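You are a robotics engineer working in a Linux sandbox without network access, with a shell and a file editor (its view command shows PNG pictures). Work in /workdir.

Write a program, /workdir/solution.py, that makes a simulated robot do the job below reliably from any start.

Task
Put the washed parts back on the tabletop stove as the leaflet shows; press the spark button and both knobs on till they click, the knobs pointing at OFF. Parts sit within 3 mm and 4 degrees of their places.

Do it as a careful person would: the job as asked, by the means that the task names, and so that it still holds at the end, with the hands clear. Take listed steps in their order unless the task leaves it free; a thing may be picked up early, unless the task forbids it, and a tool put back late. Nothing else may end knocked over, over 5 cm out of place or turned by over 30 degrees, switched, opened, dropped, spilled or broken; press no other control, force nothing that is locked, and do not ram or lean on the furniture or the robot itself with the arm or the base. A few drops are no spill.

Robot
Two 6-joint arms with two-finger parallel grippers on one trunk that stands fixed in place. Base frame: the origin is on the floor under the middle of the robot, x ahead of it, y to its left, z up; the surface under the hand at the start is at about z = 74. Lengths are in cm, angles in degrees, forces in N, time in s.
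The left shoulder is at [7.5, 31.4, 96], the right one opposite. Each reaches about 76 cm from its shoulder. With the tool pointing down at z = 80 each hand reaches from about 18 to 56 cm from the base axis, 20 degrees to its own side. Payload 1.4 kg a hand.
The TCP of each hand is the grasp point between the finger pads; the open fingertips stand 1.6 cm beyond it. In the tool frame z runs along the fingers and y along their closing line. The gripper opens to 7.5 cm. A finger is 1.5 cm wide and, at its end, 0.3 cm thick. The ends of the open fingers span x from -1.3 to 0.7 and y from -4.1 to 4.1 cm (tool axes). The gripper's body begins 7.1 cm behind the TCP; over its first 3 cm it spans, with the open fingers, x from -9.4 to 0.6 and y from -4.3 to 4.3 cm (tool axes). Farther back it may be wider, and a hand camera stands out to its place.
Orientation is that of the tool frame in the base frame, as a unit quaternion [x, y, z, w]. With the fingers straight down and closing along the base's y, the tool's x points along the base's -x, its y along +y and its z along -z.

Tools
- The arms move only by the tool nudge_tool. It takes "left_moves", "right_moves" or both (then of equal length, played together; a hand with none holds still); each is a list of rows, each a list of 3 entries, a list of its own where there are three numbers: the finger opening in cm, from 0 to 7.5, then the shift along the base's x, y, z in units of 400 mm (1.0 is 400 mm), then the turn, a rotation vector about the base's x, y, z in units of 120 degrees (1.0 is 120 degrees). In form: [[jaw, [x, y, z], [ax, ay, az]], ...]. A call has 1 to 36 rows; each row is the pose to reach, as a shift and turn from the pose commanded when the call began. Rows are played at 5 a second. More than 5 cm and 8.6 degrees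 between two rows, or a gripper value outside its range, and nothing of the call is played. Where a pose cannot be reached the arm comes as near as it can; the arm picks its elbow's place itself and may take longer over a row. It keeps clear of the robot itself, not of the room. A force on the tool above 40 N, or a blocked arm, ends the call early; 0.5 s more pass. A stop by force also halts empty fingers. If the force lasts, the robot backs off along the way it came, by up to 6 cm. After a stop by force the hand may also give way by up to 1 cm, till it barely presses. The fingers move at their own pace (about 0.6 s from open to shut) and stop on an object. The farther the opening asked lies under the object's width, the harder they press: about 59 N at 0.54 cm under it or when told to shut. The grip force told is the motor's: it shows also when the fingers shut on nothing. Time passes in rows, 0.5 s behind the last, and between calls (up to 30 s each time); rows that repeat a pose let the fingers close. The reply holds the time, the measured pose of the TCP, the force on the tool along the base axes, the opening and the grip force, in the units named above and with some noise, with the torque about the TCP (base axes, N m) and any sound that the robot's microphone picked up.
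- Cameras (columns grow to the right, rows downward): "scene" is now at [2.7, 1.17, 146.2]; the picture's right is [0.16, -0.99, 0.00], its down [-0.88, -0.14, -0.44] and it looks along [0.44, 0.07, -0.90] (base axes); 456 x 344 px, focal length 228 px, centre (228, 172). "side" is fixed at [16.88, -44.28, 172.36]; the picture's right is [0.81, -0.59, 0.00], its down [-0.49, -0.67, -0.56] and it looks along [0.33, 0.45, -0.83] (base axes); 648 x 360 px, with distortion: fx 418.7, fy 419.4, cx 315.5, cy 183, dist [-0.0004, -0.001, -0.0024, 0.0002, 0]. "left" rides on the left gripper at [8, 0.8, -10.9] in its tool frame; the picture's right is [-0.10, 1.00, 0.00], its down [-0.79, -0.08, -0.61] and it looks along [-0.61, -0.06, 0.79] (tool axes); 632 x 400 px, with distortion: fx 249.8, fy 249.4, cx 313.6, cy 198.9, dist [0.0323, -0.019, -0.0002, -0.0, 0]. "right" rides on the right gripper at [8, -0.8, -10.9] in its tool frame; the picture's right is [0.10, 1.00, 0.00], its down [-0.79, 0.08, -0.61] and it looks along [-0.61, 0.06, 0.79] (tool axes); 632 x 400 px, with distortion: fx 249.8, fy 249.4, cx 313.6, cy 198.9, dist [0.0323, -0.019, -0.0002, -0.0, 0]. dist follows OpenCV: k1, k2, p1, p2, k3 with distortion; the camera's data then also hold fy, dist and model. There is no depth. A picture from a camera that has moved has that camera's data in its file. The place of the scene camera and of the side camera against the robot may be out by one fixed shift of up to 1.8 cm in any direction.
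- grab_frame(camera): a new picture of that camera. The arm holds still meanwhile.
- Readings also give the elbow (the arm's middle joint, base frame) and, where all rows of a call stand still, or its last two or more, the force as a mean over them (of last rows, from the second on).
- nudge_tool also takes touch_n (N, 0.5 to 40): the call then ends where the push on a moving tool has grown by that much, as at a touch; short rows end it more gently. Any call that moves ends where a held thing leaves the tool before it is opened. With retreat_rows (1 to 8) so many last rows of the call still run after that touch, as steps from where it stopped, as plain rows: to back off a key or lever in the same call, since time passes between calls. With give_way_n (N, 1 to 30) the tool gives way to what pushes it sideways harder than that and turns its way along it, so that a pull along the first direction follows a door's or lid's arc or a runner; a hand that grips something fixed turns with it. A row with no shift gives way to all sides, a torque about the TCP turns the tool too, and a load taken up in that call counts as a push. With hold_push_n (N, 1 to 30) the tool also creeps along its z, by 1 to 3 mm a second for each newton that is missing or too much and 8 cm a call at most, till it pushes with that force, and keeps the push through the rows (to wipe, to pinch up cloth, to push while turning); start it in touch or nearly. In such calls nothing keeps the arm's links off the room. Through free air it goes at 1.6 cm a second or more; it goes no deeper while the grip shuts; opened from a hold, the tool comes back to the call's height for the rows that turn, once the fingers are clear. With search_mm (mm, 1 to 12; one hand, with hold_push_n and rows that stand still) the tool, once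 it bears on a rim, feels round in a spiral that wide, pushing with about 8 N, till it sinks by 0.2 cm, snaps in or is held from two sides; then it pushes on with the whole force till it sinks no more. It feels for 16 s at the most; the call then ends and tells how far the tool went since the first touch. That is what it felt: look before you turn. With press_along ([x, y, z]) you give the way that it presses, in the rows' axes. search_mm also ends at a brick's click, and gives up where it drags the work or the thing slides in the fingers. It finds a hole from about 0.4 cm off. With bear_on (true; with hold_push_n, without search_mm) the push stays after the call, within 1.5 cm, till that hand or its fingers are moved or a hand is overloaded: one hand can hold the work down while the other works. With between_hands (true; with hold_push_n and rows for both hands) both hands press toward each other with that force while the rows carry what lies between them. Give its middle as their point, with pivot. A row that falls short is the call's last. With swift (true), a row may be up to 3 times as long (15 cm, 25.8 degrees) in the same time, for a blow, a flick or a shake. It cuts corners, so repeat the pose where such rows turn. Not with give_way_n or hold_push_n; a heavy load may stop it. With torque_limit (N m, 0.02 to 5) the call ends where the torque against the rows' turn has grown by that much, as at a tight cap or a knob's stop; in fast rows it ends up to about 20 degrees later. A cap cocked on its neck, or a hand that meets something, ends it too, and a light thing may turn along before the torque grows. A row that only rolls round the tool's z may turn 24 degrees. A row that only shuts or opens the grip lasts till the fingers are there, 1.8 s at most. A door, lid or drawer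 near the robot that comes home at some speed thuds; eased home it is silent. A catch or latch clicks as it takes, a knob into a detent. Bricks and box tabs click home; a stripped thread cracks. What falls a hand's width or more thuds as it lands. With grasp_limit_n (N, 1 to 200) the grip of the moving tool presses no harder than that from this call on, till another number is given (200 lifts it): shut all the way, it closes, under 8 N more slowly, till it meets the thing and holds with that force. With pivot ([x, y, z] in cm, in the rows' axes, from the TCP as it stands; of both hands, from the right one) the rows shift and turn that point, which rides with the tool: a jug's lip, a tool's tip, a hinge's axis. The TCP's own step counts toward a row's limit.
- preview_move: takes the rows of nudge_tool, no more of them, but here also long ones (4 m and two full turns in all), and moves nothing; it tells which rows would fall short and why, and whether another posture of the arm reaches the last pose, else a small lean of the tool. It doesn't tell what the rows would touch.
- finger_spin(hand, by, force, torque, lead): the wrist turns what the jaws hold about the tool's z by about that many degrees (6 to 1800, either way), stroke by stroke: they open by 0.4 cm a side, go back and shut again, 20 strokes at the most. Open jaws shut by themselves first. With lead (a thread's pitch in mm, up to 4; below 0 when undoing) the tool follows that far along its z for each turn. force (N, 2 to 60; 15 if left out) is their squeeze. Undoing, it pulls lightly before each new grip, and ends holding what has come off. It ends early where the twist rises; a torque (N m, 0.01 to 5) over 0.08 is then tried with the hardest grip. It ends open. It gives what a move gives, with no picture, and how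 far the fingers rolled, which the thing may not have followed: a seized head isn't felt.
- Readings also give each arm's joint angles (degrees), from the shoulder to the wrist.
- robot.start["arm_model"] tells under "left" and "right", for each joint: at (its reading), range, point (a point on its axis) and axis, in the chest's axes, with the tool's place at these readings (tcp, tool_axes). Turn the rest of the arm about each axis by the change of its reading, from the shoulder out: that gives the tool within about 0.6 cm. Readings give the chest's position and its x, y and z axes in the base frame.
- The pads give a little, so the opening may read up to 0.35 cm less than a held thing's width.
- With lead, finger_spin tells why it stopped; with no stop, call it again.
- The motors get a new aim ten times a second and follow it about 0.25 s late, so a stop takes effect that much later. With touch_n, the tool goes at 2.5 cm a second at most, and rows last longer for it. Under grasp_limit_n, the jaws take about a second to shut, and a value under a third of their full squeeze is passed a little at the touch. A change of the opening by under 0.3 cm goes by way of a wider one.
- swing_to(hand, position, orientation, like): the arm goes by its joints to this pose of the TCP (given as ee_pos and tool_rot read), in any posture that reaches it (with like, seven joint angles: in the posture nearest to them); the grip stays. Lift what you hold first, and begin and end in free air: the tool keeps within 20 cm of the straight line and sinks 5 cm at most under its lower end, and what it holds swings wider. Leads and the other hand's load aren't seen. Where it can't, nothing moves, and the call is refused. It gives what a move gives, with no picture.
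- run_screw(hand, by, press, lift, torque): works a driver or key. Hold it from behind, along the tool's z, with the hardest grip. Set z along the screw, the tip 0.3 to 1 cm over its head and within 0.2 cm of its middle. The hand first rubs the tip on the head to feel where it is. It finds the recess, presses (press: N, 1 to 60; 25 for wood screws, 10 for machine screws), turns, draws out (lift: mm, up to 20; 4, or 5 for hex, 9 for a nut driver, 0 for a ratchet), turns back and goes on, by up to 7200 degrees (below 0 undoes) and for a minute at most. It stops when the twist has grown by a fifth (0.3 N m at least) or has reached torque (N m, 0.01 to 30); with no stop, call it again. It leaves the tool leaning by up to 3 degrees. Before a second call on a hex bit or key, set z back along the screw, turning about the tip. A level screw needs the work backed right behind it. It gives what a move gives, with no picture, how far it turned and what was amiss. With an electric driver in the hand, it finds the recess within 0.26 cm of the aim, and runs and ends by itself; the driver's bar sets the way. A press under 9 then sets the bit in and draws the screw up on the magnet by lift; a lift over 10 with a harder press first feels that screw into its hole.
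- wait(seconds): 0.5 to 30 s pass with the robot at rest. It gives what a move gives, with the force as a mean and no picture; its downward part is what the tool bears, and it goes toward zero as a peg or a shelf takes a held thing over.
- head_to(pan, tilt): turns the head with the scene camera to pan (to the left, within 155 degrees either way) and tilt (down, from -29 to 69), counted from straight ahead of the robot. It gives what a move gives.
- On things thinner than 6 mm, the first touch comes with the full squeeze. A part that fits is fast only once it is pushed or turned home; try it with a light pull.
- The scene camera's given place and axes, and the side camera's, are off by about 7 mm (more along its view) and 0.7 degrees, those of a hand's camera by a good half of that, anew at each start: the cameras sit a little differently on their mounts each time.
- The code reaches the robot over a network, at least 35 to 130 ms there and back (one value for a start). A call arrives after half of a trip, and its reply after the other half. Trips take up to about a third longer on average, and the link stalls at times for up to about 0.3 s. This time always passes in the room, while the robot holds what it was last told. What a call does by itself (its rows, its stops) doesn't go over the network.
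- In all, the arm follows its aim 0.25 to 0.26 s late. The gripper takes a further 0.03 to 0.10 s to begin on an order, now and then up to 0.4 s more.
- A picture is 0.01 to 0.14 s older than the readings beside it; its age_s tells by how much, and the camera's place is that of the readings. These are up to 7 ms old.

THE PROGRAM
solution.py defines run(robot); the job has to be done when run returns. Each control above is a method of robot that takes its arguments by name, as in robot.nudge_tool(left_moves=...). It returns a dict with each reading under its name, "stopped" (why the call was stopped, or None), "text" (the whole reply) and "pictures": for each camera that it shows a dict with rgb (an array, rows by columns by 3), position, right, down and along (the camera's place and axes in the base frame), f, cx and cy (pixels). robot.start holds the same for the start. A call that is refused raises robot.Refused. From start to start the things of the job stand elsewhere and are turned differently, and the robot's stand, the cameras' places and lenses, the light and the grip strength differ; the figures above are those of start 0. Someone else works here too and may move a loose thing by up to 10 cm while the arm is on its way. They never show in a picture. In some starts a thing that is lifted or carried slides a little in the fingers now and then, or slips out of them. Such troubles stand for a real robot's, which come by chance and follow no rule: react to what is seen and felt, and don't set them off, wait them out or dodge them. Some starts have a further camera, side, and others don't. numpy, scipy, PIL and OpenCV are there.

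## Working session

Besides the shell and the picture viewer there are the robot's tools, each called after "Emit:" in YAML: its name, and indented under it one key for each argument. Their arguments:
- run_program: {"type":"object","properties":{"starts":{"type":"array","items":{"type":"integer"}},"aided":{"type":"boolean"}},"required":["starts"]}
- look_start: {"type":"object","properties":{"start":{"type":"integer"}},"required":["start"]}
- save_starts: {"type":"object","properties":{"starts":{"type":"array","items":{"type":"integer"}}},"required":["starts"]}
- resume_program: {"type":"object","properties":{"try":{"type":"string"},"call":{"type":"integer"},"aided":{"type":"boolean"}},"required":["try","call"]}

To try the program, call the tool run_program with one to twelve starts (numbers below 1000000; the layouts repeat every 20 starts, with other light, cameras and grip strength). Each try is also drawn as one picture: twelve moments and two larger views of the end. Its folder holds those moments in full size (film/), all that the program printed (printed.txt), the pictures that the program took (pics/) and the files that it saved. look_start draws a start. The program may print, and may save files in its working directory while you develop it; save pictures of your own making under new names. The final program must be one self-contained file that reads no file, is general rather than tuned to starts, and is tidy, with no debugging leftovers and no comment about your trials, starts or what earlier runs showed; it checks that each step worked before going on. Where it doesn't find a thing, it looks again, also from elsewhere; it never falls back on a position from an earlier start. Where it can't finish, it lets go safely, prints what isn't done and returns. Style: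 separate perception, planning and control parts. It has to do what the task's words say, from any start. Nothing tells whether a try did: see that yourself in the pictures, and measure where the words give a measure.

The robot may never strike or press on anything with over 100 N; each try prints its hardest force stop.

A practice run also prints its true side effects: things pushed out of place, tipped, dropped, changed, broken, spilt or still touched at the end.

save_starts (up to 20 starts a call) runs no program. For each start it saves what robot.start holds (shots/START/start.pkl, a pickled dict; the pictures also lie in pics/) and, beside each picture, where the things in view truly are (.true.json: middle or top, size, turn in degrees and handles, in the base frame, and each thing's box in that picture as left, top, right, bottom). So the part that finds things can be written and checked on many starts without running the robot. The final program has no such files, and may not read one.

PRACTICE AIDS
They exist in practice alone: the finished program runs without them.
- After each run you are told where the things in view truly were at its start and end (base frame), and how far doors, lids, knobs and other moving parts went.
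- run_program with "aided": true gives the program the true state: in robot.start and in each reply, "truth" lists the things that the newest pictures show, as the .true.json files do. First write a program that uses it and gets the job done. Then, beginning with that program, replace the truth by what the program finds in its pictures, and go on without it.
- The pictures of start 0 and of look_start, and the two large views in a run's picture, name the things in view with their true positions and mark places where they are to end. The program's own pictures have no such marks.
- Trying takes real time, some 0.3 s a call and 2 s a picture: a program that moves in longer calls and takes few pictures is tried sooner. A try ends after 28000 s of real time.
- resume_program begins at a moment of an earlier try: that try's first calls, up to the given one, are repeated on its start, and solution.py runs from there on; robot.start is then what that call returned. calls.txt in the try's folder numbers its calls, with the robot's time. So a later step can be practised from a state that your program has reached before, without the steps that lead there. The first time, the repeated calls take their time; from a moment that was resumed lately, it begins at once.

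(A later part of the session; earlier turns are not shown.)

```bash
cd /workdir && cat src/a_*.py src/b_*.py src/c_*.py src/d_*.py
```

```text
"""Reassemble the tabletop stove in the order of its leaflet.

Lengths are in cm, angles in degrees unless a name says otherwise. A pose is a 4 x 4 matrix.
"""
from dataclasses import dataclass
from functools import cached_property, lru_cache

import cv2
import numpy as np
from scipy.spatial import ConvexHull
from scipy.spatial.transform import Rotation

# ======================================================================================
# Geometry
# ======================================================================================

UP = np.array([0.0, 0.0, 1.0])


def pose(rotation=np.eye(3), position=(0.0, 0.0, 0.0)):
    """One pose, or an array of poses."""
    T = np.zeros(np.broadcast_shapes(np.shape(rotation)[:-2], np.shape(position)[:-1]) + (4, 4))
    T[..., :3, :3], T[..., :3, 3], T[..., 3, 3] = rotation, position, 1.0
    return T


def turn(axis, degrees):
    """Rotation matrix about x (0), y (1) or z (2)."""
    c, s = np.cos(np.radians(degrees)), np.sin(np.radians(degrees))
    i, j = (axis + 1) % 3, (axis + 2) % 3
    R = np.eye(3)
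    R[i, i], R[i, j], R[j, i], R[j, j] = c, -s, s, c
    return R


def upright(x, y, z, yaw=0.0):
    return pose(turn(2, yaw), (x, y, z))


def shifted(T, offset):
    return pose(T[..., :3, :3], T[..., :3, 3] + offset)


def raised(T, height):
    return shifted(T, np.multiply.outer(height, UP))


def inverse(T):
    return pose(T[:3, :3].T, -T[:3, :3].T @ T[:3, 3])


def carry(T, points):
    return np.asarray(points, float) @ T[:3, :3].T + T[:3, 3]


def from_rotvec(radians):
    return Rotation.from_rotvec(np.reshape(radians, (-1, 3))).as_matrix().reshape(np.shape(radians) + (3,))


def to_rotvec(R):
    return Rotation.from_matrix(R).as_rotvec()


def displaced(T, step):
    """T turned about its own origin (radians, outer axes) and then shifted."""
    return pose(from_rotvec(step[..., :3]) @ T[..., :3, :3], T[..., :3, 3] + step[..., 3:])


def displacement(T, origin):
    """The step that takes `origin` to T; the inverse of displaced()."""
    return np.r_[to_rotvec(T[:3, :3] @ origin[:3, :3].T), T[:3, 3] - origin[:3, 3]]


def unit(v):
    return v / np.maximum(np.linalg.norm(v, axis=-1, keepdims=True), 1e-9)


def dot(a, b):
    return (a * b).sum(-1)


def wrap(degrees, period=360.0):
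    return (degrees + period / 2) % period - period / 2


def yaw_of(T):
    return np.degrees(np.arctan2(T[1, 0] - T[0, 1], T[0, 0] + T[1, 1]))


def lean_of(T):
    return np.degrees(np.arccos(np.clip(T[2, 2], -1, 1)))


def gap_between(a, b):
    """Horizontal distance between the origins of two poses."""
    return float(np.hypot(*(a[:2, 3] - b[:2, 3])))


def steps(start, end, longest):
    return np.linspace(start, end, int(np.ceil(abs(end - start) / longest)) + 1)


def grid(*axes):
    return np.stack(np.meshgrid(*axes, indexing='ij'), -1).reshape(-1, len(axes))


def circle(radius, z, count=12):
    angles = np.arange(count) * 2 * np.pi / count
    return np.c_[radius * np.cos(angles), radius * np.sin(angles), np.full(count, z)]


def spread(turn_deg, shift_cm):
    """Standard deviations of a pose: about x, y, z, then along x, y, z."""
    return np.r_[np.radians(np.broadcast_to(turn_deg, 3)), np.broadcast_to(shift_cm, 3)]


# ======================================================================================
# Shapes: solids with the edges that a camera sees on them
# ======================================================================================

class Drum:
    """An upright cylinder, with a bore or without."""

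    def __init__(self, radius, z0, z1, bore=0.0, at=(0.0, 0.0)):
        self.radius, self.z0, self.z1, self.bore, self.at = radius, z0, z1, bore, np.array(at)

    def blocks(self, points, eye):
        """For each point, whether the solid stands between it and the eye."""
        ray = eye - points
        rise = np.where(np.abs(ray[:, 2]) < 1e-9, 1e-9, ray[:, 2])
        ta, tb = (self.z0 - points[:, 2]) / rise, (self.z1 - points[:, 2]) / rise
        t0, t1 = np.maximum(np.minimum(ta, tb), 0), np.minimum(np.maximum(ta, tb), 1)
        start, flat = points[:, :2] - self.at, ray[:, :2]
        nearest = np.clip(-(start * flat).sum(1) / np.maximum((flat * flat).sum(1), 1e-9), t0, t1)
        r0, r1, least = (np.hypot(*(start + t[:, None] * flat).T) for t in (t0, t1, nearest))
        return (t0 < t1) & (least < self.radius) & (np.maximum(r0, r1) > self.bore)

    def surface(self, spacing):
        rings = []
        for r in steps(self.bore, self.radius, spacing):
            a = steps(0, 2 * np.pi, spacing / max(r, spacing))
            for z in steps(self.z0, self.z1, spacing) if r == self.radius else (self.z0, self.z1):
                rings.append(np.c_[r * np.cos(a), r * np.sin(a), 0 * a] + [*self.at, z])
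        return np.vstack(rings)


class Block:
    """The convex hull of some corners."""

    def __init__(self, corners, grow=0.0):
        hull = ConvexHull(corners)
        self.triangles = hull.points[hull.simplices]
        self.planes = np.unique(hull.equations.round(6), axis=0) - [0, 0, 0, grow]

    def blocks(self, points, eye):
        a = points @ self.planes[:, :3].T + self.planes[:, 3]
        b = self.planes[:, :3] @ eye + self.planes[:, 3]
        t = a / np.where(np.abs(a - b) < 1e-9, 1e-9, a - b)
        enter = np.where(a > 0, np.where(b > 0, 2.0, t), 0.0).max(1)
        leave = np.where((a <= 0) & (b > 0), t, 1.0).min(1)
        return enter < leave

    def surface(self, spacing):
        patches = []
        for a, b, c in self.triangles:
            longest = np.linalg.norm([a - b, b - c, c - a], axis=1).max()
            shares = grid(*[steps(0, 1, spacing / longest)] * 2)
            patches.append(a + shares[shares.sum(1) < 1.0001] @ [b - a, c - a])
        points = np.vstack(patches)
        sparse = np.unique((points / spacing).round(), axis=0, return_index=True)[1]
        return np.vstack([points[sparse], np.unique(self.triangles.reshape(-1, 3), axis=0)])


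class Shape:
    """Sample points on the edges of a body, and the solids that hide things behind it.

    An edge lies between two faces and may be rounded. `tone` says how the body compares with
    its background along its outline: darker (-1), lighter (1) or either (0).
    """

    SKIN = 0.03

    def __init__(self, tone=0, spacing=0.25):
        self.tone, self.spacing = tone, spacing
        self.solids, self.marks = [], []
        self.edges = np.zeros((0, 18))

    def _add(self, centre, tangent, face0, face1, rounding, length, side=0, weight=1.0, tone=None,
             crease=1.0):
        n = len(centre)
        vectors = [np.broadcast_to(v, (n, 3)) for v in (centre, tangent, face0, face1)]
        numbers = [rounding, side, weight, self.tone if tone is None else tone, length / n, crease]
        self.edges = np.vstack([self.edges, np.hstack(vectors + [np.tile(numbers, (n, 1))])])
        return self

    def rim(self, radius, z, facing0, facing1, at, **look):
        """A circular edge; its faces look outward (0), up (90), inward (180) or down (-90)."""
        n = int(np.clip(2 * np.pi * radius / self.spacing, 16, 96))
        a = np.linspace(0, 2 * np.pi, n, endpoint=False) + 0.01
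        out = np.c_[np.cos(a), np.sin(a), np.zeros(n)]
        f0, f1 = (np.cos(f) * out + np.sin(f) * UP for f in np.radians([facing0, facing1]))
        return self._add(radius * out + [*at, z], np.cross(UP, out), f0, f1, 0.0, 2 * np.pi * radius, **look)

    def line(self, start, end, face0, face1, rounding=0.0, spacing=None, **look):
        start, end, f0, f1 = (np.array(v, float) for v in (start, end, face0, face1))
        length = np.linalg.norm(end - start)
        n = int(max(2, length / (spacing or self.spacing)))
        centre = start + np.outer((np.arange(n) + 0.5) / n, end - start)
        f0, f1 = unit(f0), unit(f1)
        return self._add(centre - rounding * (f0 + f1) / (1 + f0 @ f1), unit(end - start), f0, f1,
                         rounding, length, **look)

    def flanks(self, radius, z0, z1, at, **look):
        """The two outlines of a cylinder's wall."""
        n = int(max(2, (z1 - z0) / self.spacing))
        axis = np.array([[*at, z] for z in z0 + (z1 - z0) * (np.arange(n) + 0.5) / n])
        for side in (-1, 1):
            self._add(axis, UP, UP, UP, radius, z1 - z0, side, **look)
        return self

    def lathe(self, profile, at=(0.0, 0.0), **look):
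        """A turned body. Its section runs anticlockwise through (radius, z, weight as a crease)."""
        r, z, crease = np.array(profile, float).T
        r_next, z_next = np.roll(r, -1), np.roll(z, -1)
        facing = np.degrees(np.arctan2(r - r_next, z_next - z))
        for i in np.flatnonzero(r):
            self.rim(r[i], z[i], facing[i - 1], facing[i], at, crease=crease[i], **look)
            if abs(facing[i]) < 12 and z_next[i] - z[i] > 0.4:
                self.flanks((r[i] + r_next[i]) / 2, z[i], z_next[i], at, **look)
        levels = np.unique(z)
        for z0, z1 in zip(levels, levels[1:]):
            outer, inner = (np.flatnonzero((a <= z0) & (b >= z1))[0] for a, b in ((z, z_next), (z_next, z)))
            radius = np.interp([z0, z1], [z[outer], z_next[outer]], [r[outer], r_next[outer]]).min()
            bore = np.interp([z0, z1], [z_next[inner], z[inner]], [r_next[inner], r[inner]]).max()
            if radius - bore > 2 * self.SKIN:
                self.solids.append(Drum(radius - self.SKIN, z0 + self.SKIN, z1 - self.SKIN,
                                        bore and bore + self.SKIN, at))
        return self

    def prism(self, outline, thickness, frame, rounding=0.0, **look):
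        """A convex outline (x, z; anticlockwise) drawn out along y, then placed by `frame`."""
        outline = np.array(outline, float)
        along = np.roll(outline, -1, 0) - outline
        faces = np.c_[along[:, 1], np.zeros(len(outline)), -along[:, 0]] @ frame[:3, :3].T
        sides = [carry(frame, np.insert(outline, 1, s * thickness / 2, 1)) for s in (-1, 1)]
        for i in range(len(outline)):
            self.line(sides[0][i], sides[1][i], faces[i - 1], faces[i], rounding, **look)
            for s, corners in zip((-1, 1), sides):
                self.line(corners[i - 1], corners[i], faces[i - 1], s * frame[:3, 1], rounding,
                          **look)
        self.solids.append(Block(np.vstack(sides), -self.SKIN - 0.35 * rounding))
        return self

    def blocks(self, points, eye):
        hidden = np.zeros(len(points), bool)
        for solid in self.solids:
            hidden |= solid.blocks(points, eye)
        return hidden

    @cached_property
    def cloud(self):
        """Points all over the solids."""
        return np.vstack([solid.surface(0.4) for solid in self.solids])

    def facing(self, eye):
        """The edges that face an eye at this place in the shape's frame."""
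        e = self.edges
        centre, tangent, face0, face1 = e[:, 0:3], e[:, 3:6], e[:, 6:9], e[:, 9:12]
        rounding, side, weight, tone, length, crease = e[:, 12:].T
        sight = unit(eye - centre)
        seen0, seen1 = (face0 * sight).sum(1) > 0, (face1 * sight).sum(1) > 0
        outline = (seen0 != seen1) | (side != 0)
        middle, grazing = unit(face0 + face1), unit(np.cross(tangent, sight))
        grazing *= np.where(side != 0, side, np.sign((grazing * middle).sum(1)))[:, None]
        points = centre + rounding[:, None] * np.where(outline[:, None], grazing, middle)
        weight = weight * np.where(outline, 1.0, crease)
        keep = np.flatnonzero((outline | (seen0 & seen1)) & (weight > 0))
        keep = keep[~self.blocks(points[keep], eye)]
        return Edges(points[keep], tangent[keep], grazing[keep], weight[keep],
                     (tone * outline)[keep], length[keep], keep)


@dataclass
class Edges:
    """Edge points of one shape as seen from one place, in the shape's frame."""
    points: np.ndarray
    tangent: np.ndarray
    outward: np.ndarray
    weight: np.ndarray
    tone: np.ndarray
    length: np.ndarray
    index: np.ndarray

    def only(self, keep):
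        return Edges(*(values[keep] for values in vars(self).values()))


# ======================================================================================
# Models of the gripper, the stove and its parts
# ======================================================================================

TABLE, BOARD_TOP, STOVE_TOP = 74.0, 74.6, 80.6
STOVE_HALF, BOARD_HALF = np.array([13.0, 19.0]), np.array([17.5, 13.5])
BURNER_X, STEM_X, SIDE_Y = 3.97, -8.84, 9.51    # on the stove's top: x to its back, y to its left
FULL_OPENING = 7.5


def box(xs, ys, zs):
    return [(x, y, z) for x in xs for y in ys for z in zs]


def pointing(yaw, tilt=0.0):
    """Tool rotation: fingers down, camera behind them as seen along yaw, leaning on by tilt."""
    return turn(2, yaw) @ turn(1, 180.0 - tilt)


def gripper_shape(hand, opening):
    """The fingers' outline and the solids of the whole gripper, in the tool's frame."""
    shape = Shape(tone=-1, spacing=0.3)
    plate_side = 1 if hand == 'left' else -1
    for side in (1, -1):
        def at(*corners):
            return np.array(corners) * [1, side, 1] + [0, side * opening / 2, 0]

        tip, knee, root, pad, heel, back, top = at(
            (0.615, 0.293, 1.6), (0.652, 0.753, -1.143), (0.65, 2.13, -4.4), (0.615, 0.0, 1.6),
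            (-0.478, 0.0, 1.63), (-1.763, 0.0, 0.218), (-4.975, 0.215, -3.372))
        inner, front = [0, -side, 0], [1, 0, 0]
        shape.line(tip, knee, front, [-1, side, 0]).line(knee, root, front, [-1, side, 0])
        shape.line(pad, tip, front, UP, spacing=0.1).line(pad, heel, inner, UP, spacing=0.2)
        shape.line(heel, back, inner, [-1, 0, 1]).line(back, top, inner, [-1, 0, 1])
        waist = [(0.64, 0.0, -1.13), (0.64, 0.75, -1.13), (-2.93, 0.08, -1.13), (-2.93, 0.75, -1.13)]
        end = [(0.61, 0.0, 1.6), (0.61, 0.28, 1.6), (-0.47, 0.0, 1.62), (-0.47, 0.28, 1.62),
               (-1.73, 0.0, 0.19), (-1.73, 0.5, 0.19)]
        base = [(0.66, 2.55, -5.3), (0.66, 2.6, -7.2), (0.66, 0.1, -7.2), (-8.4, 0.45, -7.2),
                (-8.4, 2.6, -7.2), (-6.7, 2.55, -5.3)]
        shape.solids += [Block(at(*end, *waist), 0.08), Block(at(*waist, *base), 0.12)]
        if side == plate_side:
            shape.solids.append(Block(at(*box((-9.4, 0.7), (-3.4, 2.8), (-8.4, -6.2)))))
    shape.solids.append(Block(box((-9.4, 0.7), (-4.5, 4.5), (-18.0, -7.0))))
    return shape


def finger_outline(hand, opening):
    shape = gripper_shape(hand, opening)
    shape.solids = []
    return shape


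@lru_cache(None)
def gripper_cloud(hand, opening):
    """Points on the gripper and its camera, with the room that each of them should keep."""
    lens = pose(turn(1, -37.5), (8.0, 0.8 if hand == 'left' else -0.8, -10.9))
    camera = Block(carry(lens, box((-1.1, 1.1), (-1.6, 1.6), (-2.2, 0.0))))
    stalk = Block(box((0.0, 8.0), (-0.4, 0.4), (-12.4, -11.6)))
    points = np.vstack([solid.surface(1.0) for solid in [*gripper_shape(hand, opening).solids, camera, stalk]])
< truncated lines 357-363 >
...t = STOVE_HALF, 0.81
    for side, jet in ((1, 1.005), (-1, 0.703)):
        x, y = side * half_x, side * half_y
        shape.line([x, 1 - half_y, 0], [x, half_y - 1, 0], UP, [side, 0, 0], 0.89, 1.0, tone=1, crease=0)
        shape.line([1 - half_x, y, 0], [half_x - 1, y, 0], UP, [0, side, 0], 0.89, 1.0, tone=1, crease=0)
        y = side * SIDE_Y
        shape.lathe([(0, 0, 0), (3, 0, 1), (3, 0.46, 0), (2.79, seat, 0), (0, seat, 0)], (BURNER_X, y))
        shape.lathe([(0, seat, 0), (jet, seat, 1), (jet, 1.7, 0), (jet - 0.17, 2.07, 0), (0, 2.07, 0)],
                    (BURNER_X, y))
        shape.marks += [(-5.13, y + 0.085, 0.72, 1.9), (-6.183, y, 0.6, 0.9),    # OFF and its arrow
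                        (-8.82, y + 3.426, 0.9, 1.2), (-11.879, y, 0.7, 1.4)]    # HI and LO
    for y in (-SIDE_Y, 0, SIDE_Y):
        shape.lathe([(0, 0, 0), (0.4, 0, 1), (0.4, 0.915, 0), (0.21, 1.215, 0), (0, 1.215, 0)], (STEM_X, y))
    shape.marks.append((-11.314, 0.061, 0.8, 2.5))    # SPARK
    shape.solids.append(Block(box((-half_x, half_x), (-half_y, half_y), (TABLE - STOVE_TOP, 0)), -0.4))
    return shape


def sheet_shape(half_x, half_y, thickness):
    """A flat rectangle whose face is the plane z = 0."""
    shape = Shape(tone=1, spacing=1.0)
    for side in (1, -1):
        x, y = side * half_x, side * half_y
        shape.line([x, -half_y, 0], [x, half_y, 0], UP, [side, 0, 0])
        shape.line([-half_x, y, 0], [half_x, y, 0], UP, [0, side, 0])
    shape.solids.append(Block(box((-half_x, half_x), (-half_y, half_y), (-thickness, 0)), -0.05))
    return shape


def pan_shape():
    return Shape(spacing=0.4).lathe([(3.116, 0, 1), (7.14, 0, 1), (7.206, 1.409, 0.5), (6.912, 1.409, 0.5),
                                     (6.7, 0.31, 0), (3.116, 0.31, 0.3)])


def head_shape(radius, shoulder, boss, height, bore):
    return Shape(spacing=0.2).lathe([
        (0, 0, 0), (radius, 0, 1), (radius, shoulder - 0.1, 0.3), (radius - 0.1, shoulder, 0.3),
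        (boss, shoulder, 0.5), (boss - 0.08, height, 0.5), (bore, height, 1), (bore, 1.7, 0), (0, 1.7, 0)])


def ring_shape(radius, bore):
    return Shape(spacing=0.2).lathe([(bore, 0, 1), (radius, 0, 1), (radius, 1.3, 0), (bore, 1.3, 0.5)])


def cap_shape(radius):
    return Shape(tone=-1, spacing=0.2).lathe([(0, 0, 0), (1, 0, 0), (1, 0.56, 0), (radius, 0.56, 1),
                                              (radius, 1.18, 0), (0.6 * radius, 1.32, 0), (0, 1.4, 0)])


def support_foot():
    return Shape(tone=-1, spacing=0.4).lathe([(5.974, 0, 0), (6.752, 0, 0), (6.752, 0.548, 0), (5.974, 0.548, 0)])


def support_shape():
    shape = support_foot()
    for yaw in (0, 90, 180, 270):
        frame = upright(0, 0, 0, yaw)
        shape.prism([(6.032, 0.35), (6.68, 0.35), (6.684, 4.22), (5.815, 4.22)], 0.557, frame, crease=0)
        shape.prism([(3.992, 4.023), (6.687, 4.023), (6.687, 5.067), (6.438, 5.345), (3.326, 5.345),
                     (3.326, 4.688)], 0.569, frame, crease=0)
    return shape


def knob_foot():
    return Shape(tone=-1, spacing=0.2).lathe([(0, 0, 0), (1.905, 0, 1), (1.905, 1.08, 0), (1.705, 1.33, 0),
                                              (0, 1.33, 0)])


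def knob_shape():
    """The knob, with its white pointer along x."""
    shape = knob_foot()
    shape.prism([(-1.688, 1.03), (1.688, 1.03), (1.688, 2.774), (-1.688, 2.774)], 1.179, np.eye(4), 0.354,
                crease=0)
    pointer = [(0.212, -0.158, 2.774), (1.561, -0.158, 2.774), (1.561, 0.158, 2.774), (0.212, 0.158, 2.774)]
    for i in range(4):
        shape.line(pointer[i - 1], pointer[i], UP, UP, spacing=0.15)
    return shape


def button_shape():
    return Shape(spacing=0.15).lathe([(0, 0, 0), (1.097, 0, 1), (1.097, 1.773, 0), (0.899, 1.971, 0),
                                      (0, 1.971, 0)])


GREY = [(0.76, 1.08), (0.78, 1.08)]    # ranges of green to red, and of blue to green
BRASS = [(0.55, 1.02), (0.0, 0.76)]
RED = [(0.0, 0.55), (0.0, 2.0)]


@dataclass
class Paint:
    """The colours by which a part is told from others of a like outline."""
    colour: list
    face: tuple                   # radius and height of a circle that has this colour
    shade: float = np.inf         # its greatest brightness against the ground around
    spot: tuple = (0, 0, 0)       # a telling point
    contrast: tuple = None        # the range of that point's brightness against the face


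@dataclass(eq=False)
class Kind:
    """A kind of part. Its frame has its origin in the middle of its foot."""
    name: str
    shape: Shape
    paint: Paint
    radius: float
    height: float
    width: float          # of what the fingers pinch
    tips: tuple           # heights for the fingertips, the best first
    pinches: tuple = ((0, 0, 0, 0),)    # heading, x, y, and the change of x with the tool's lean
    period: float = 0     # the turn that brings it onto itself; 0 if it is round
    foot: Shape = None    # the round portion of a part that is not round

    @property
    def opening(self):
        return min(self.width + 1.8, FULL_OPENING)

    def doubt(self, turn_deg, shift_cm):
        """A covariance of the part's pose; a round part needs none about its own axis."""
        return np.diag(spread((turn_deg, turn_deg, min(2 * turn_deg, 6) if self.period else 0.01), shift_cm) ** 2)

    @cached_property
    def turns(self):
        return np.array([upright(0, 0, 0, yaw) for yaw in np.arange(0, 360, self.period or 10)])

    @cached_property
    def grips(self):
        """Poses of the tool in the part's frame, with the lean and the lack of depth of each."""
        rows = []
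        for tilt in range(-10, 66, 5):
            sine = np.sin(np.radians(tilt))
            for heading, x, y, slide in self.pinches:
                R = pointing(heading, tilt)
                contact = R @ [0.5 * sine, 0, 1.6]
                lowest = min(R[2] @ [0.615, 0, 1.6], R[2] @ [-0.478, 0, 1.63])
                rows += [(pose(R, (x + slide * sine - contact[0], y - contact[1], tip - lowest)), tilt,
                          tip - self.tips[0]) for tip in self.tips]
        return [np.array(column) for column in zip(*rows)]


STOVE = stove_shape()
BOARD = sheet_shape(*BOARD_HALF, BOARD_TOP - TABLE)
LEAFLET = sheet_shape(15.0, 21.5, 0.3)

PAN = Kind('drip pan', pan_shape(), Paint(GREY, (5.0, 0.31)),
           7.21, 1.41, 0.3, (0.5, 0.75), ((0, 0, 7.05, 0), (0, 0, -7.05, 0)))
LARGE_HEAD = Kind('large burner head', head_shape(2.815, 1.534, 1.8, 2.135, 1.006),
                  Paint(GREY, (2.3, 1.53), spot=(0, 0, 1.9), contrast=(0, 0.68)), 2.82, 2.14, 5.6, (0.4, 0.6, 0.8))
SMALL_HEAD = Kind('small burner head', head_shape(2.165, 1.463, 1.14, 2.188, 0.683),
                  Paint(GREY, (1.65, 1.46), spot=(0, 0, 2.0), contrast=(0, 0.68)), 2.17, 2.19, 4.3, (0.4, 0.6, 0.8))
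LARGE_RING = Kind('large flame ring', ring_shape(2.88, 1.958), Paint(BRASS, (2.35, 1.3)),
                  2.88, 1.3, 5.8, (0.25, 0.5, 0.75))
SMALL_RING = Kind('small flame ring', ring_shape(2.247, 1.317), Paint(BRASS, (1.75, 1.3)),
                  2.25, 1.3, 4.5, (0.25, 0.5, 0.75))
LARGE_CAP = Kind('large burner cap', cap_shape(2.911), Paint(GREY, (1.9, 1.3), 0.72, (0, 0, 1.4), (0.75, 1.7)),
                 2.91, 1.4, 5.8, (0.5, 0.75))
SMALL_CAP = Kind('small burner cap', cap_shape(2.25), Paint(GREY, (1.4, 1.3), 0.72, (0, 0, 1.4), (0.75, 1.7)),
                 2.25, 1.4, 4.5, (0.5, 0.75))
SUPPORT = Kind('pan support', support_shape(), Paint(GREY, (6.36, 0.55), 0.85),
               6.75, 5.35, 0.57, (3.3,), ((180, 5.2, 0, -1.2), (0, 4.6, 0, 1.2)), 90, support_foot())
KNOB = Kind('stove knob', knob_shape(), Paint(GREY, (1.35, 1.33), 1.05, (0.9, 0, 2.77), (1.45, np.inf)),
            1.9, 2.77, 1.18, (1.65,), ((0, 0, 0, 0), (180, 0, 0, 0)), 360, knob_foot())
BUTTON = Kind('spark button', button_shape(), Paint(RED, (0.5, 1.97)), 1.1, 1.97, 2.2, (0.7,))
KINDS = (PAN, SUPPORT, LARGE_HEAD, SMALL_HEAD, LARGE_RING, SMALL_RING, LARGE_CAP, SMALL_CAP, KNOB, BUTTON)


@dataclass(eq=False)
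class Place:
    """Where a part belongs on the stove."""
    name: str
    kind: Kind
    local: np.ndarray
    depth: float          # how far the part goes down over what receives it
    clicks: bool = False


def leaflet_places():
    """The places in the leaflet's order; the large burner is the left one."""
    sides = (('left', SIDE_Y), ('right', -SIDE_Y))
    layers = [((PAN, PAN), 0.0, 0, 0.81), ((LARGE_HEAD, SMALL_HEAD), 0.81, 0, 1.26),
              ((LARGE_RING, SMALL_RING), 2.34, 0, 0.7), ((LARGE_CAP, SMALL_CAP), 3.08, 0, 0.6),
              ((SUPPORT, SUPPORT), 0.3, 45, 1.1)]
    places = [Place(f'{side} {kind.name}', kind, upright(BURNER_X, y, z, yaw), depth)
              for kinds, z, yaw, depth in layers for kind, (side, y) in zip(kinds, sides)]
    places += [Place(f'{side} {KNOB.name}', KNOB, upright(STEM_X, y, 0.03), 1.2, True) for side, y in sides]
    return places + [Place(BUTTON.name, BUTTON, upright(STEM_X, 0, 0.03), 1.2, True)]


PLACES = leaflet_places()


# ======================================================================================
# Model of an arm: its kinematics, and how far the hand truly is from its readings
# ======================================================================================

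HANDS = ('left', 'right')
SHOULDER = {'left': np.array([6.0, 30.0, 96.0]), 'right': np.array([6.0, -30.0, 96.0])}
UPPER_ARM, FOREARM, FOREARM_BEND = 26.4, np.hypot(6.0, 24.5), np.arctan2(6.0, 24.5)
WRIST = np.array([-4.4, 0.0, -16.63])    # in the tool's frame
JOINT_RANGE = np.array([[-148, 148], [-88, 118], [2, 175], [-88, 88], [2, 178], [-118, 118]])


class Posture:
    """The joints that put the tool at a pose, or at each pose of an array."""

    def __init__(self, hand, T):
        x, z = T[..., :3, 0], T[..., :3, 2]
        wrist = T[..., :3, :3] @ WRIST + T[..., :3, 3]
        away = wrist - SHOULDER[hand]
        out = unit(away * [1, 1, 0])
        across = np.cross(UP, out)
        link = unit(z - dot(z, across)[..., None] * across)
        bend_axis = np.cross(across, link) * -1
        shoulder, knuckle = SHOULDER[hand] + 2.0 * out, wrist - 7.4 * link
        far, high = dot(knuckle - shoulder, out), (knuckle - shoulder)[..., 2]
        span = np.hypot(far, high)
        fold = np.arccos(np.clip((span ** 2 - UPPER_ARM ** 2 - FOREARM ** 2) / (2 * UPPER_ARM * FOREARM), -1, 1))
        lift = np.arctan2(far, high) - np.arctan2(FOREARM * np.sin(fold), UPPER_ARM + FOREARM * np.cos(fold))
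        pitch = np.arctan2(dot(link, out), link[..., 2]) % (2 * np.pi)
        elbow = shoulder + UPPER_ARM * (np.sin(lift)[..., None] * out + np.cos(lift)[..., None] * UP)
        self.out = out
        self.joints = np.degrees(np.stack([
            np.arctan2(out[..., 1], out[..., 0]), lift, fold + FOREARM_BEND,
            pitch - lift - fold - FOREARM_BEND, np.arccos(-dot(z, across)),
            np.arctan2(dot(x, np.cross(bend_axis, z)), -dot(x, bend_axis))], -1))
        self.slack = UPPER_ARM + FOREARM - span
        self.leeway = np.minimum(self.joints - JOINT_RANGE[:, 0], JOINT_RANGE[:, 1] - self.joints).min(-1)
        self.hinges = [(SHOULDER[hand], UP), (shoulder, across), (elbow, across), (knuckle, across),
                       (wrist, bend_axis), (wrist, z)]

    def possible(self, leeway=1.5, slack=0.1):
        return (self.leeway > leeway) & (self.slack > slack)


class ArmError:
    """A Kalman filter on what parts the true pose of a hand from its reading.

    Its state holds, six numbers each: the joints' zero errors, the place of the arm, the place
    of the tool on the wrist, the joints' play, their sag, and a rest that fades as the hand moves.
    """

    REST = spread(0.12, 0.06)

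    def __init__(self, hand):
        self.hand = hand
        self.state = np.r_[np.zeros(6), 0, -0.01, 0, 0, 0, 0, 0, 0.003, 0, 0.04, 0, -0.2,
                           -0.085, -0.025, 0, 0, -0.05, -0.01, 0, 0, 0, 0.06, 0.05, 0.07, np.zeros(6)]
        self.covariance = np.diag(np.r_[
            1.0, 1.0, 1.0, 3.0, 3.0, 3.0, spread((0.3, 0.2, 1.2), (1.4, 1.4, 0.4)), spread(0.15, 0.07),
            [0.03] * 6, 0, 0.005, 0.005, 0.04, 0.04, 0.04, self.REST] ** 2)
        self.play = np.zeros(6)
        self.reading = None

    def follow(self, reading):
        """Take note of the hand's newest reading."""
        if self.reading is not None:
            before, now = (Posture(self.hand, T).joints for T in (self.reading, reading))
            self.play = np.clip(self.play + (now - before) / 0.15, -1, 1)
            step = displacement(reading, self.reading)
            self.unsettle(np.linalg.norm(step[3:]) / 25 + np.linalg.norm(step[:3]))
        self.reading = reading

    def unsettle(self, amount):
        keep = np.r_[np.ones(30), np.full(6, np.exp(-amount))]
        self.state = self.state * keep
        self.covariance = self.covariance * np.outer(keep, keep)
        self.covariance[30:, 30:] += np.diag((1 - keep[30:] ** 2) * self.REST ** 2)

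    def allow_for_flex(self):
        """The arm bears on something and may be bent by it."""
        self.covariance[30:, 30:] += np.diag(spread(0.8, 0.35) ** 2)

    def design(self, T):
        """How each number of the state displaces a hand that reads T."""
        tcp, hinges = T[..., :3, 3], Posture(self.hand, T).hinges
        weight_at = 0.6 * hinges[-1][0] + 0.4 * tcp
        joints, moments = np.zeros(T.shape[:-2] + (6, 6)), np.zeros(T.shape[:-2] + (1, 6))
        for i, (point, axis) in enumerate(hinges):
            joints[..., :3, i], joints[..., 3:, i] = np.radians(axis), np.radians(np.cross(axis, tcp - point))
            moments[..., 0, i] = dot(np.cross(UP, weight_at - point), axis)
        rest, tool = np.eye(6) + 0 * joints, 0 * joints
        base = rest.copy()
        base[..., 3:, :3] = np.cross((tcp - [40, 5, 80])[..., None, :], np.eye(3))
        tool[..., :3, :3] = tool[..., 3:, 3:] = T[..., :3, :3]
        return np.concatenate([joints, base, tool, joints * self.play, joints * moments, rest], -1)

    def true_pose(self):
        return displaced(self.reading, self.design(self.reading) @ self.state)

    def uncertainty(self):
        design = self.design(self.reading)
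        return design @ self.covariance @ design.T

    def reading_for(self, T):
        reading = T
        for _ in range(3):
            reading = displaced(T, -self.design(reading) @ self.state)
        return reading

    def learn(self, found, information):
        """Take in a fit of the true pose that had true_pose() and uncertainty() as its prior."""
        design, before = self.design(self.reading), self.uncertainty()
        gain = self.covariance @ design.T @ np.linalg.inv(before)
        after = np.linalg.inv(np.linalg.inv(before) + information)
        self.state = self.state + gain @ (displacement(found, self.reading) - design @ self.state)
        self.covariance = self.covariance - gain @ (before - after) @ gain.T
```

```bash
cd /workdir && cat src/e_*.py src/f1_*.py
```

```text
# ======================================================================================
# Perception: pictures, and fitting shapes to their edges
# ======================================================================================

class View:
    """A picture with its lens, the camera's best known pose and what hides things in it."""

    def __init__(self, picture):
        self.picture, self.rgb = picture, picture['rgb']
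        self.height, self.width = self.rgb.shape[:2]
        self.focal = np.array([picture['f'], picture.get('fy', picture['f'])])
        self.centre = np.array([picture['cx'], picture['cy']])
        self.distortion = np.array(picture.get('dist', np.zeros(5)), float)
        axes = np.c_[picture['right'], picture['down'], picture['along']]
        self.stated = pose(Rotation.from_matrix(axes).as_matrix(), picture['position'])
        self.camera = self.stated
        self.screens = []    # (shape, pose in the camera's frame): the gripper

    @cached_property
    def light(self):
        """The picture in linear light, in which blur leaves an edge in its place."""
        return (255 * np.linspace(0, 1, 256) ** 2.2).astype(np.float32)[self.rgb]

    def greenness(self):
        """The same view in grey, light where green outweighs red."""
        red, green, _ = cv2.split(cv2.GaussianBlur(self.rgb.astype(np.float32), (0, 0), 0.6))
        grey = np.clip(120 + 500 * (green - red) / (green + red + 40), 90, 160).astype(np.uint8)
        view = View({**self.picture, 'rgb': np.dstack([grey] * 3)})
        view.camera, view.screens = self.camera, self.screens
        return view

    def pixels(self, points):
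        """Pixels of points given in the camera's frame."""
        xy = points[..., :2] / np.maximum(points[..., 2:], 0.5)
        k1, k2, p1, p2, _ = self.distortion
        x, y = xy[..., 0], xy[..., 1]
        r2 = np.minimum(x * x + y * y, 2.6)
        gain = 1 + r2 * (k1 + k2 * r2)
        bent = np.stack([x * gain + 2 * p1 * x * y + p2 * (r2 + 2 * x * x),
                         y * gain + 2 * p2 * x * y + p1 * (r2 + 2 * y * y)], -1)
        return bent * self.focal + self.centre

    def project(self, points):
        return self.pixels(carry(inverse(self.camera), points))

    def inside(self, pixels, border=3):
        return ((pixels > border) & (pixels < [self.width - 1 - border, self.height - 1 - border])).all(-1)

    def sample(self, pixels):
        maps = pixels.astype(np.float32).reshape(len(pixels), -1, 2)
        values = cv2.remap(self.light, maps, None, cv2.INTER_CUBIC, borderMode=cv2.BORDER_REPLICATE)
        return np.maximum(values, 0).reshape(pixels.shape[:-1] + (3,))

    def open_to(self, points, others=()):
        """Which points (camera frame) are in the picture and hidden by nothing."""
        free = self.inside(self.pixels(points)) & (points[:, 2] > 1)
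        for shape, T in [*self.screens, *others]:
            if free.any():
                back = inverse(T)
                free[free] = ~shape.blocks(carry(back, points[free]), back[:3, 3])
        return free

    def colour(self, points, others=()):
        """The median colour at these points (base frame); not a number if most of them are hidden."""
        to_camera = inverse(self.camera)
        points = carry(to_camera, points)
        free = self.open_to(points, [(shape, to_camera @ T) for shape, T in others])
        if free.mean() < 0.4:
            return np.full(3, np.nan)
        return np.median((self.sample(self.pixels(points[free])) / 255) ** (1 / 2.2), axis=0) + 0.03

    def edges_of(self, shape, T, others=()):
        """Visible edges of a shape at pose T in the camera's frame."""
        edges = shape.facing(inverse(T)[:3, 3])
        return edges.only(self.open_to(carry(T, edges.points), others))

    def trace(self, edges, T):
        """Pixels of edge points, outward normals there, and pixels of edge for each point."""
        points = carry(T, edges.points)
        pixels = self.pixels(points)
        along = (self.pixels(points + 0.01 * edges.tangent @ T[:3, :3].T) - pixels) / 0.01
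        out = self.pixels(points + 0.01 * edges.outward @ T[:3, :3].T) - pixels
        normal = unit(along)[:, ::-1] * [1, -1]
        normal *= np.where((normal * out).sum(1) < 0, -1, 1)[:, None]
        return pixels, normal, np.linalg.norm(along, axis=1) * edges.length

    def contrast(self, pixels, normal, tone, offsets):
        """Edge strength at evenly spaced offsets along the normals: absolute and relative."""
        step = offsets[1] - offsets[0]
        half = max(1, round(0.7 / step))
        wide = np.r_[offsets[0] + step * np.arange(-half, 0), offsets,
                     offsets[-1] + step * np.arange(1, half + 1)]
        line = pixels[:, None] + wide[:, None] * normal[:, None]
        aside = 1.2 * (normal[:, ::-1] * [1, -1])[:, None]
        colour = (self.sample(line) + self.sample(line + aside) + self.sample(line - aside)) / 3
        change = (colour[:, 2 * half:] - colour[:, :-2 * half]) / (2 * half * step)
        grey = change.mean(2)
        strength = np.sqrt(grey ** 2 + 2 * ((change - grey[..., None]) ** 2).sum(2))
        strength *= np.where(grey * tone[:, None] > 0, 0.25, 1.0)
        return strength, strength / (2.2 * (colour[:, half:-half].mean(2) + 3.5))

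    def match(self, pixels, normal, tone, reach):
        """Offset of the picture's edge from each point along its normal, and its clarity."""
        step = 0.5 if reach < 5 else 1.0
        offsets = np.arange(-reach - step, reach + 1.5 * step, step)
        strength, relative = self.contrast(pixels, normal, tone, offsets)
        before, here, after = strength[:, :-2], strength[:, 1:-1], strength[:, 2:]
        clarity = np.where((here >= before) & (here > after), clearness(relative[:, 1:-1]), 0)
        merit = clarity * here ** 0.3 * np.exp(-0.7 * (offsets[1:-1] / reach) ** 2)
        at = np.arange(len(pixels)), merit.argmax(1)
        bend = np.minimum(before[at] - 2 * here[at] + after[at], -1e-6)
        fine = np.clip(0.5 * (before[at] - after[at]) / bend, -0.5, 0.5)
        return offsets[1:-1][at[1]] + step * fine, clarity[at]

    @cached_property
    def edge_map(self):
        """For each pixel: its edge as a doubled angle, scaled by clearness, and the grey slope."""
        smooth = cv2.GaussianBlur(self.rgb.astype(np.float32), (0, 0), 1.2)
        gx, gy = (cv2.Sobel(smooth, -1, *order) / 8 for order in ((1, 0), (0, 1)))
        grey_x, grey_y = gx.mean(2), gy.mean(2)
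        gx, gy = (np.dstack([grey, 1.4 * (g - grey[..., None])]) for g, grey in ((gx, grey_x), (gy, grey_y)))
        doubled = np.dstack([dot(gx, gx) - dot(gy, gy), 2 * dot(gx, gy)])
        relative = np.linalg.norm(doubled, axis=2) ** 0.5 / (smooth.mean(2) + 30)
        return np.dstack([unit(doubled) * clearness(1.3 * relative)[..., None], grey_x, grey_y]).astype(np.float32)

    def agreement(self, pixels, normal, tone):
        """From 0 to 1: how well the picture bears out edges at these pixels (trials x points)."""
        found = cv2.remap(self.edge_map, pixels.astype(np.float32), None, cv2.INTER_NEAREST)
        nx, ny = normal.T.astype(np.float32)
        aligned = np.maximum(found[..., 0] * (nx * nx - ny * ny) + found[..., 1] * (2 * nx * ny), 0)
        return np.where((found[..., 2] * nx + found[..., 3] * ny) * tone > 0, 0.2 * aligned, aligned)

    def find_mark(self, T, mark, others=()):
        """The middle of a printed mark (x, y, half sizes) on the plane z = 0 of frame T."""
        x, y, half_x, half_y = mark
        xs, ys = np.meshgrid(x + np.linspace(-half_x, half_x, 24), y + np.linspace(-half_y, half_y, 56),
                             indexing='ij')
        grid = carry(T, np.stack([xs, ys, np.zeros_like(xs)], -1))
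        if not self.open_to(grid[[0, 12, -1]][:, [0, 14, 28, 42, -1]].reshape(-1, 3), others).all():
            return None
        patch = self.sample(self.pixels(grid))[..., 1]
        paper = np.linspace(patch[:2].mean(0), patch[-2:].mean(0), 24)
        ink = np.clip(1 - patch / (paper + 1), 0, 1)
        if ink.max() < 0.22 or ink[:, [0, -1]].max() > 0.35 * ink.max():
            return None
        ink = np.clip(ink - 0.1 * ink.max(), 0, None)
        return self.pixels((grid * ink[..., None]).sum((0, 1)) / ink.sum())


def clearness(relative):
    """From 0 for grain to 1 for a plain edge."""
    return relative ** 2 / (relative ** 2 + 0.03 ** 2)


@dataclass
class Fit:
    pose: np.ndarray          # of the shape, in the base frame
    covariance: np.ndarray    # of that pose, as for displaced()
    information: np.ndarray   # what the picture alone tells about it
    support: float            # share of the visible edges that the picture bears out
    seen: float               # pixels of visible edge


def fit_pose(view, bodies, guess, sigma, reaches=(6, 4, 2.5, 2, 2), others=(), start=None):
    """Fit rigidly joined bodies [(shape, pose in the joint frame)] to the picture.

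    `guess` is the expected pose of the joint frame, `sigma` its spread (or covariance), and
    `others` are further (shape, pose) in the base frame that may stand in the way.
    """
    prior = np.linalg.inv(sigma) if np.ndim(sigma) == 2 else np.diag(np.asarray(sigma) ** -2.0)
    to_camera = inverse(view.camera)
    screens = [(shape, to_camera @ T) for shape, T in others]
    T = guess if start is None else start
    information, support, seen = np.zeros((6, 6)), 0.0, 0.0
    for reach in reaches:
        rows = measure_edges(view, bodies, to_camera @ T, screens, reach)
        if rows is None:
            return Fit(T, np.linalg.inv(prior), np.zeros((6, 6)), 0.0, 0.0)
        points, normal, target, weight, clarity = rows
        for _ in range(3):
            world = carry(T, points)
            pixels = view.project(world)
            miss = ((target - pixels) * normal).sum(1)
            slope = np.stack([((view.project(world + 0.01 * axis) - pixels) * normal).sum(1) / 0.01
                              for axis in np.eye(3)], 1)
            J = np.c_[np.cross(world - T[:3, 3], slope), slope]
            inlier = 1 / (1 + (miss / max(0.6, 0.35 * reach)) ** 2) ** 2
            w = weight * clarity * inlier / 0.5 ** 2
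            information = J.T @ (J * w[:, None])
            T = displaced(T, np.linalg.solve(information + prior,
                                             J.T @ (w * miss) - prior @ displacement(T, guess)))
        seen = 8 * weight.sum()
        support = (weight * clarity / (1 + (miss / 1.2) ** 4)).sum() / weight.sum()
    return Fit(T, np.linalg.inv(information + prior), information, float(support), float(seen))


def measure_edges(view, bodies, T, screens, reach):
    """Where the picture shows the bodies' edges and marks; T and screens in the camera's frame."""
    placed = [(shape, T @ local) for shape, local in bodies]
    rows = []
    for i, (shape, local) in enumerate(bodies):
        others = placed[:i] + placed[i + 1:] + screens
        edges = view.edges_of(shape, placed[i][1], others)
        if len(edges.points):
            pixels, normal, extent = view.trace(edges, placed[i][1])
            offset, clarity = view.match(pixels, normal, edges.tone, reach)
            rows.append((carry(local, edges.points), normal, pixels + offset[:, None] * normal,
                         edges.weight * np.minimum(extent / 8, 1), clarity))
        for mark in shape.marks if reach < 5 else ():
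            found = view.find_mark(placed[i][1], mark, others)
            if found is not None:
                rows.append((carry(local, [[*mark[:2], 0]] * 2), np.eye(2), np.array([found] * 2),
                             np.full(2, 3.0), np.ones(2)))
    return [np.concatenate(column) for column in zip(*rows)] if rows else None


def outline_of(view, bodies, T, others, count):
    """Some visible edge points of bodies at T: in their joint frame, with normals and tones."""
    to_camera = inverse(view.camera)
    placed = [(shape, to_camera @ T @ local) for shape, local in bodies]
    screens = [(shape, to_camera @ where) for shape, where in others]
    rows = []
    for i, (shape, local) in enumerate(bodies):
        edges = view.edges_of(shape, placed[i][1], placed[:i] + placed[i + 1:] + screens)
        _, normal, extent = view.trace(edges, placed[i][1])
        rows.append((carry(local, edges.points), normal, edges.tone, edges.weight * extent))
    points, normal, tone, weight = (np.concatenate(column) for column in zip(*rows))
    if weight.sum() < 12:
        return None
    chosen = np.searchsorted(np.cumsum(weight), (np.arange(count) + 0.5) / count * weight.sum())
    return points[chosen], normal[chosen], tone[chosen]


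def search_pose(view, bodies, guess, sigma, others=(), tries=3):
    """Like fit_pose(), for a guess that may be out by many pixels."""
    covariance = sigma if np.ndim(sigma) == 2 else np.diag(np.asarray(sigma) ** 2)
    outline = outline_of(view, bodies, guess, others, 120)
    if outline is None:
        return fit_pose(view, bodies, guess, covariance, others=others)
    points, normal, tone = outline
    random = np.random.default_rng(0)
    root, to_camera = np.linalg.cholesky(covariance), inverse(view.camera)

    def rate(draws):
        steps = draws @ root.T
        turns = to_camera[:3, :3] @ Rotation.from_rotvec(steps[:, :3]).as_matrix() @ guess[:3, :3]
        seen = points @ turns.transpose(0, 2, 1) + carry(to_camera, guess[:3, 3] + steps[:, 3:])[:, None]
        pixels = view.pixels(seen.astype(np.float32))
        return view.agreement(pixels, normal, tone).mean(1) - 0.004 * dot(draws, draws), pixels

    draws = 1.3 * random.normal(size=(3000, 6))
    for width in (0.4, 0.15):
        best = draws[np.argsort(-rate(draws)[0])[:30]]
        draws = np.vstack([best, np.repeat(best, 40, 0) + width * random.normal(size=(1200, 6))])
    merit, pixels = rate(draws)
    fits = []
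    while len(fits) < tries and merit.max() > 0 and not any(fit.support > 0.85 for fit in fits):
        i = merit.argmax()
        merit[np.linalg.norm(pixels - pixels[i], axis=2).mean(1) < 3] = 0
        fits.append(fit_pose(view, bodies, guess, covariance, (6, 4, 2.5, 2, 2), others,
                             displaced(guess, root @ draws[i])))
    fits.append(fit_pose(view, bodies, guess, covariance, others=others))
    return max(fits, key=lambda fit: fit.support * min(fit.seen / 30, 1))


# ======================================================================================
# Perception: where the things and the hands are
# ======================================================================================

class Mishap(Exception):
    """A step did not go as planned."""


class Slip(Mishap):
    """The held part has left the fingers."""


class Doubt(Mishap):
    """A part may not be what it was taken for."""

    def __init__(self, part, message):
        super().__init__(message)
        self.part = part


class StoveLost(Mishap):
    """A picture does not show the stove where it should."""


@dataclass(eq=False)
class Part:
    kind: Kind
    pose: np.ndarray
    covariance: np.ndarray
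    merit: float = 1.0     # of the sighting that told what it is
    checked: bool = False  # by a closer look
    place: Place = None    # once it is seen to sit there


class Scene:
    """The things on the table, as far as they have been seen."""

    def __init__(self):
        self.stove, self.leaflets, self.boards, self.parts = None, [], [], []
        self.approached = None    # the place to which a part is on its way

    def landmarks(self, but=None):
        return [(STOVE, self.stove)] + [(p.kind.shape, p.pose) for p in self.parts if p.place and p is not but]

    def things(self, but=None):
        return [(STOVE, self.stove)] + [(p.kind.shape, p.pose) for p in self.parts if p is not but]

    def fixtures(self):
        return [(STOVE, self.stove)] + [(LEAFLET, T) for T in self.leaflets] + [(BOARD, T) for T in self.boards]

    def obstacles(self, but=None):
        return self.fixtures() + self.things(but)[1:]

    def goal(self, place):
        return self.stove @ place.local

    def open_places(self):
        return [place for place in PLACES if not any(p.place is place for p in self.parts)]

    def covered(self, place):
        """Whether a later part sits over this place."""
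        return any(gap_between(later.local, place.local) < 1 and later not in self.open_places()
                   for later in PLACES[PLACES.index(place) + 1:])

    def move_stove(self, motion):
        self.stove = motion @ self.stove
        for part in self.parts:
            if part.place:
                part.pose = motion @ part.pose

    def loose(self, kind):
        return [p for p in self.parts if p.kind is kind and not p.place]

    def missing(self):
        return [kind for kind in KINDS
                if sum(p.kind is kind for p in self.parts) < sum(place.kind is kind for place in PLACES)]

    def admit(self, new):
        """Take in a sighted part, unless better sightings leave no room for it."""
        def clash(part):
            small, large = sorted([part.kind.radius, new.kind.radius])
            return gap_between(part.pose, new.pose) < large < 2.7 * small

        rivals = [p for p in self.parts if clash(p)]
        if new.kind not in self.missing() and not any(p.kind is new.kind for p in rivals):
            rivals.append(min(self.parts, key=lambda p: (p.kind is not new.kind, bool(p.place), p.merit)))
        if all(p.merit < new.merit and not p.place for p in rivals):
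            self.parts = [p for p in self.parts if p not in rivals] + [new]

    def resting(self, kind, point):
        """The pose and its covariance of a part that stands on what lies under this point."""
        def outside(T, half):
            return (np.abs(carry(inverse(T), point)[:2]) - half).max()

        off_board = min([outside(T, BOARD_HALF) for T in self.boards], default=0.0)
        if outside(self.stove, STOVE_HALF) < 0:
            height, lean, rise = STOVE_TOP, 8.0, 0.6
        elif -0.7 < off_board < kind.radius + 0.7:
            height, lean, rise = (TABLE + BOARD_TOP) / 2, min(20 / kind.radius, 9.0), 0.3
        else:
            height, lean, rise = BOARD_TOP if off_board < 0 else TABLE, 1.0, 0.2
        return upright(*point[:2], height), kind.doubt(lean, (0.4, 0.4, rise))

    def track(self, part, view, doubt, upset):
        """Update a part from a picture; False if it isn't there.

        `doubt` is added to the part's covariance, or the greater `upset` if only that fits the picture.
        """
        bodies, others = [(part.kind.shape, pose())], self.things(part)
        fit = search_pose(view, bodies, part.pose, part.covariance + doubt, others)
        if fit.support < 0.9:
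            wide = search_pose(view, bodies, part.pose, part.covariance + upset, others)
            fit = wide if wide.support > fit.support + 0.1 else fit
        if fit.support < 0.58 or fit.seen < 20:
            return False
        spin = 0 if part.kind.period else yaw_of(inverse(part.pose) @ fit.pose)
        part.pose, part.covariance = fit.pose @ upright(0, 0, 0, -spin), fit.covariance
        return True


class Hand:
    """What is known of one hand: where it is, how its camera sits and what it holds."""

    def __init__(self, name, reply, picture):
        self.name, self.error = name, ArmError(name)
        self.note(reply)
        self.lens = View(picture)
        self.stated_mount = inverse(self.error.reading) @ self.lens.stated
        self.mount, self.mount_doubt = self.stated_mount, np.diag(spread(0.4, 0.4) ** 2)
        self.aim, self.jaw = self.error.reading, FULL_OPENING    # where the last order would bring it on average
        self.part, self.hold = None, None    # the part in its fingers, and its pose in the tool's frame
        self.sees_stove = False              # in its newest picture

    @property
    def tool(self):
        return self.error.true_pose()

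    def note(self, reply):
        rotation = Rotation.from_quat(reply[f'{self.name}_tool_rot']).as_matrix()
        self.error.follow(pose(rotation, reply[f'{self.name}_ee_pos']))
        self.width = reply[f'{self.name}_grip_width']

    def calibrate(self, picture):
        """Find how the camera sits from where it shows the empty fingers."""
        view = View(picture)
        view.camera = self.mount
        fit = search_pose(view, [(finger_outline(self.name, self.width), pose())], pose(), self.mount_doubt)
        if fit.support > 0.6:
            self.mount = inverse(fit.pose) @ self.mount
            self.mount_doubt = fit.covariance + np.diag(spread(0.05, 0.02) ** 2)
        return fit.support > 0.6

    def view(self, picture):
        view = View(picture)
        self.error.follow(view.stated @ inverse(self.stated_mount))
        view.camera = self.tool @ self.mount
        view.screens = [(gripper_shape(self.name, self.width), inverse(self.mount))]
        return view

    def window(self, points):
        """Which points (camera frame) are well inside the picture and clear of the open gripper."""
        rays = grid(np.arange(-80, 81), np.arange(-80, 81), [50.0])
        free = self.lens.inside(self.lens.pixels(rays))
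        free &= ~gripper_shape(self.name, FULL_OPENING).blocks(carry(self.mount, rays), self.mount[:3, 3])
        free = cv2.erode(free.reshape(161, 161).astype(np.uint8), np.ones((7, 7)))
        cells = np.clip(50 * points[..., :2] / np.maximum(points[..., 2:], 1e-3) + 80.5, 0, 160).astype(int)
        return free[cells[..., 0], cells[..., 1]]

    def locate(self, view, scene):
        """Correct the hand's pose by what the picture shows of the stove; False if it doesn't show it."""
        tool, held = self.tool, [(self.part.kind.shape, self.tool @ self.hold)] if self.part else []
        frame = pose(position=tool[:3, 3])
        bodies = [(shape, inverse(frame) @ T) for shape, T in scene.landmarks(self.part)]
        fit = search_pose(view, bodies, frame, self.error.uncertainty(), held)
        if fit.support < 0.6 and fit.seen > 300:
            self.error.allow_for_flex()
            fit = search_pose(view, bodies, frame, self.error.uncertainty(), held)
        if fit.support < 0.6 or fit.seen < 100:
            return False
        self.error.learn(frame @ inverse(fit.pose) @ tool, fit.information)
        view.camera = self.tool @ self.mount
        return True

    def looseness(self, turn_deg, shift_cm):
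        """The covariance of the held part's pose if it turns and slides this much between the pads."""
        axes = self.tool[:3, :3]
        effect = np.kron(np.eye(2), axes)
        effect[3:, :3] = np.cross(axes.T, axes @ self.hold[:3, 3]).T
        return effect @ np.diag(spread(turn_deg, shift_cm) ** 2) @ effect.T

    def measure_hold(self, view, scene, turn_deg, shift_cm):
        """Update the held part's pose from a picture; False if it isn't seen in the fingers."""
        part, carried = self.part, self.tool @ self.hold
        axes = np.kron(np.eye(2), carried[:3, :3] @ part.pose[:3, :3].T)
        part.pose, part.covariance = carried, axes @ part.covariance @ axes.T
        found = scene.track(part, view, self.looseness(turn_deg, shift_cm), self.looseness(7, 0.6))
        self.hold = inverse(self.tool) @ part.pose
        return found
```

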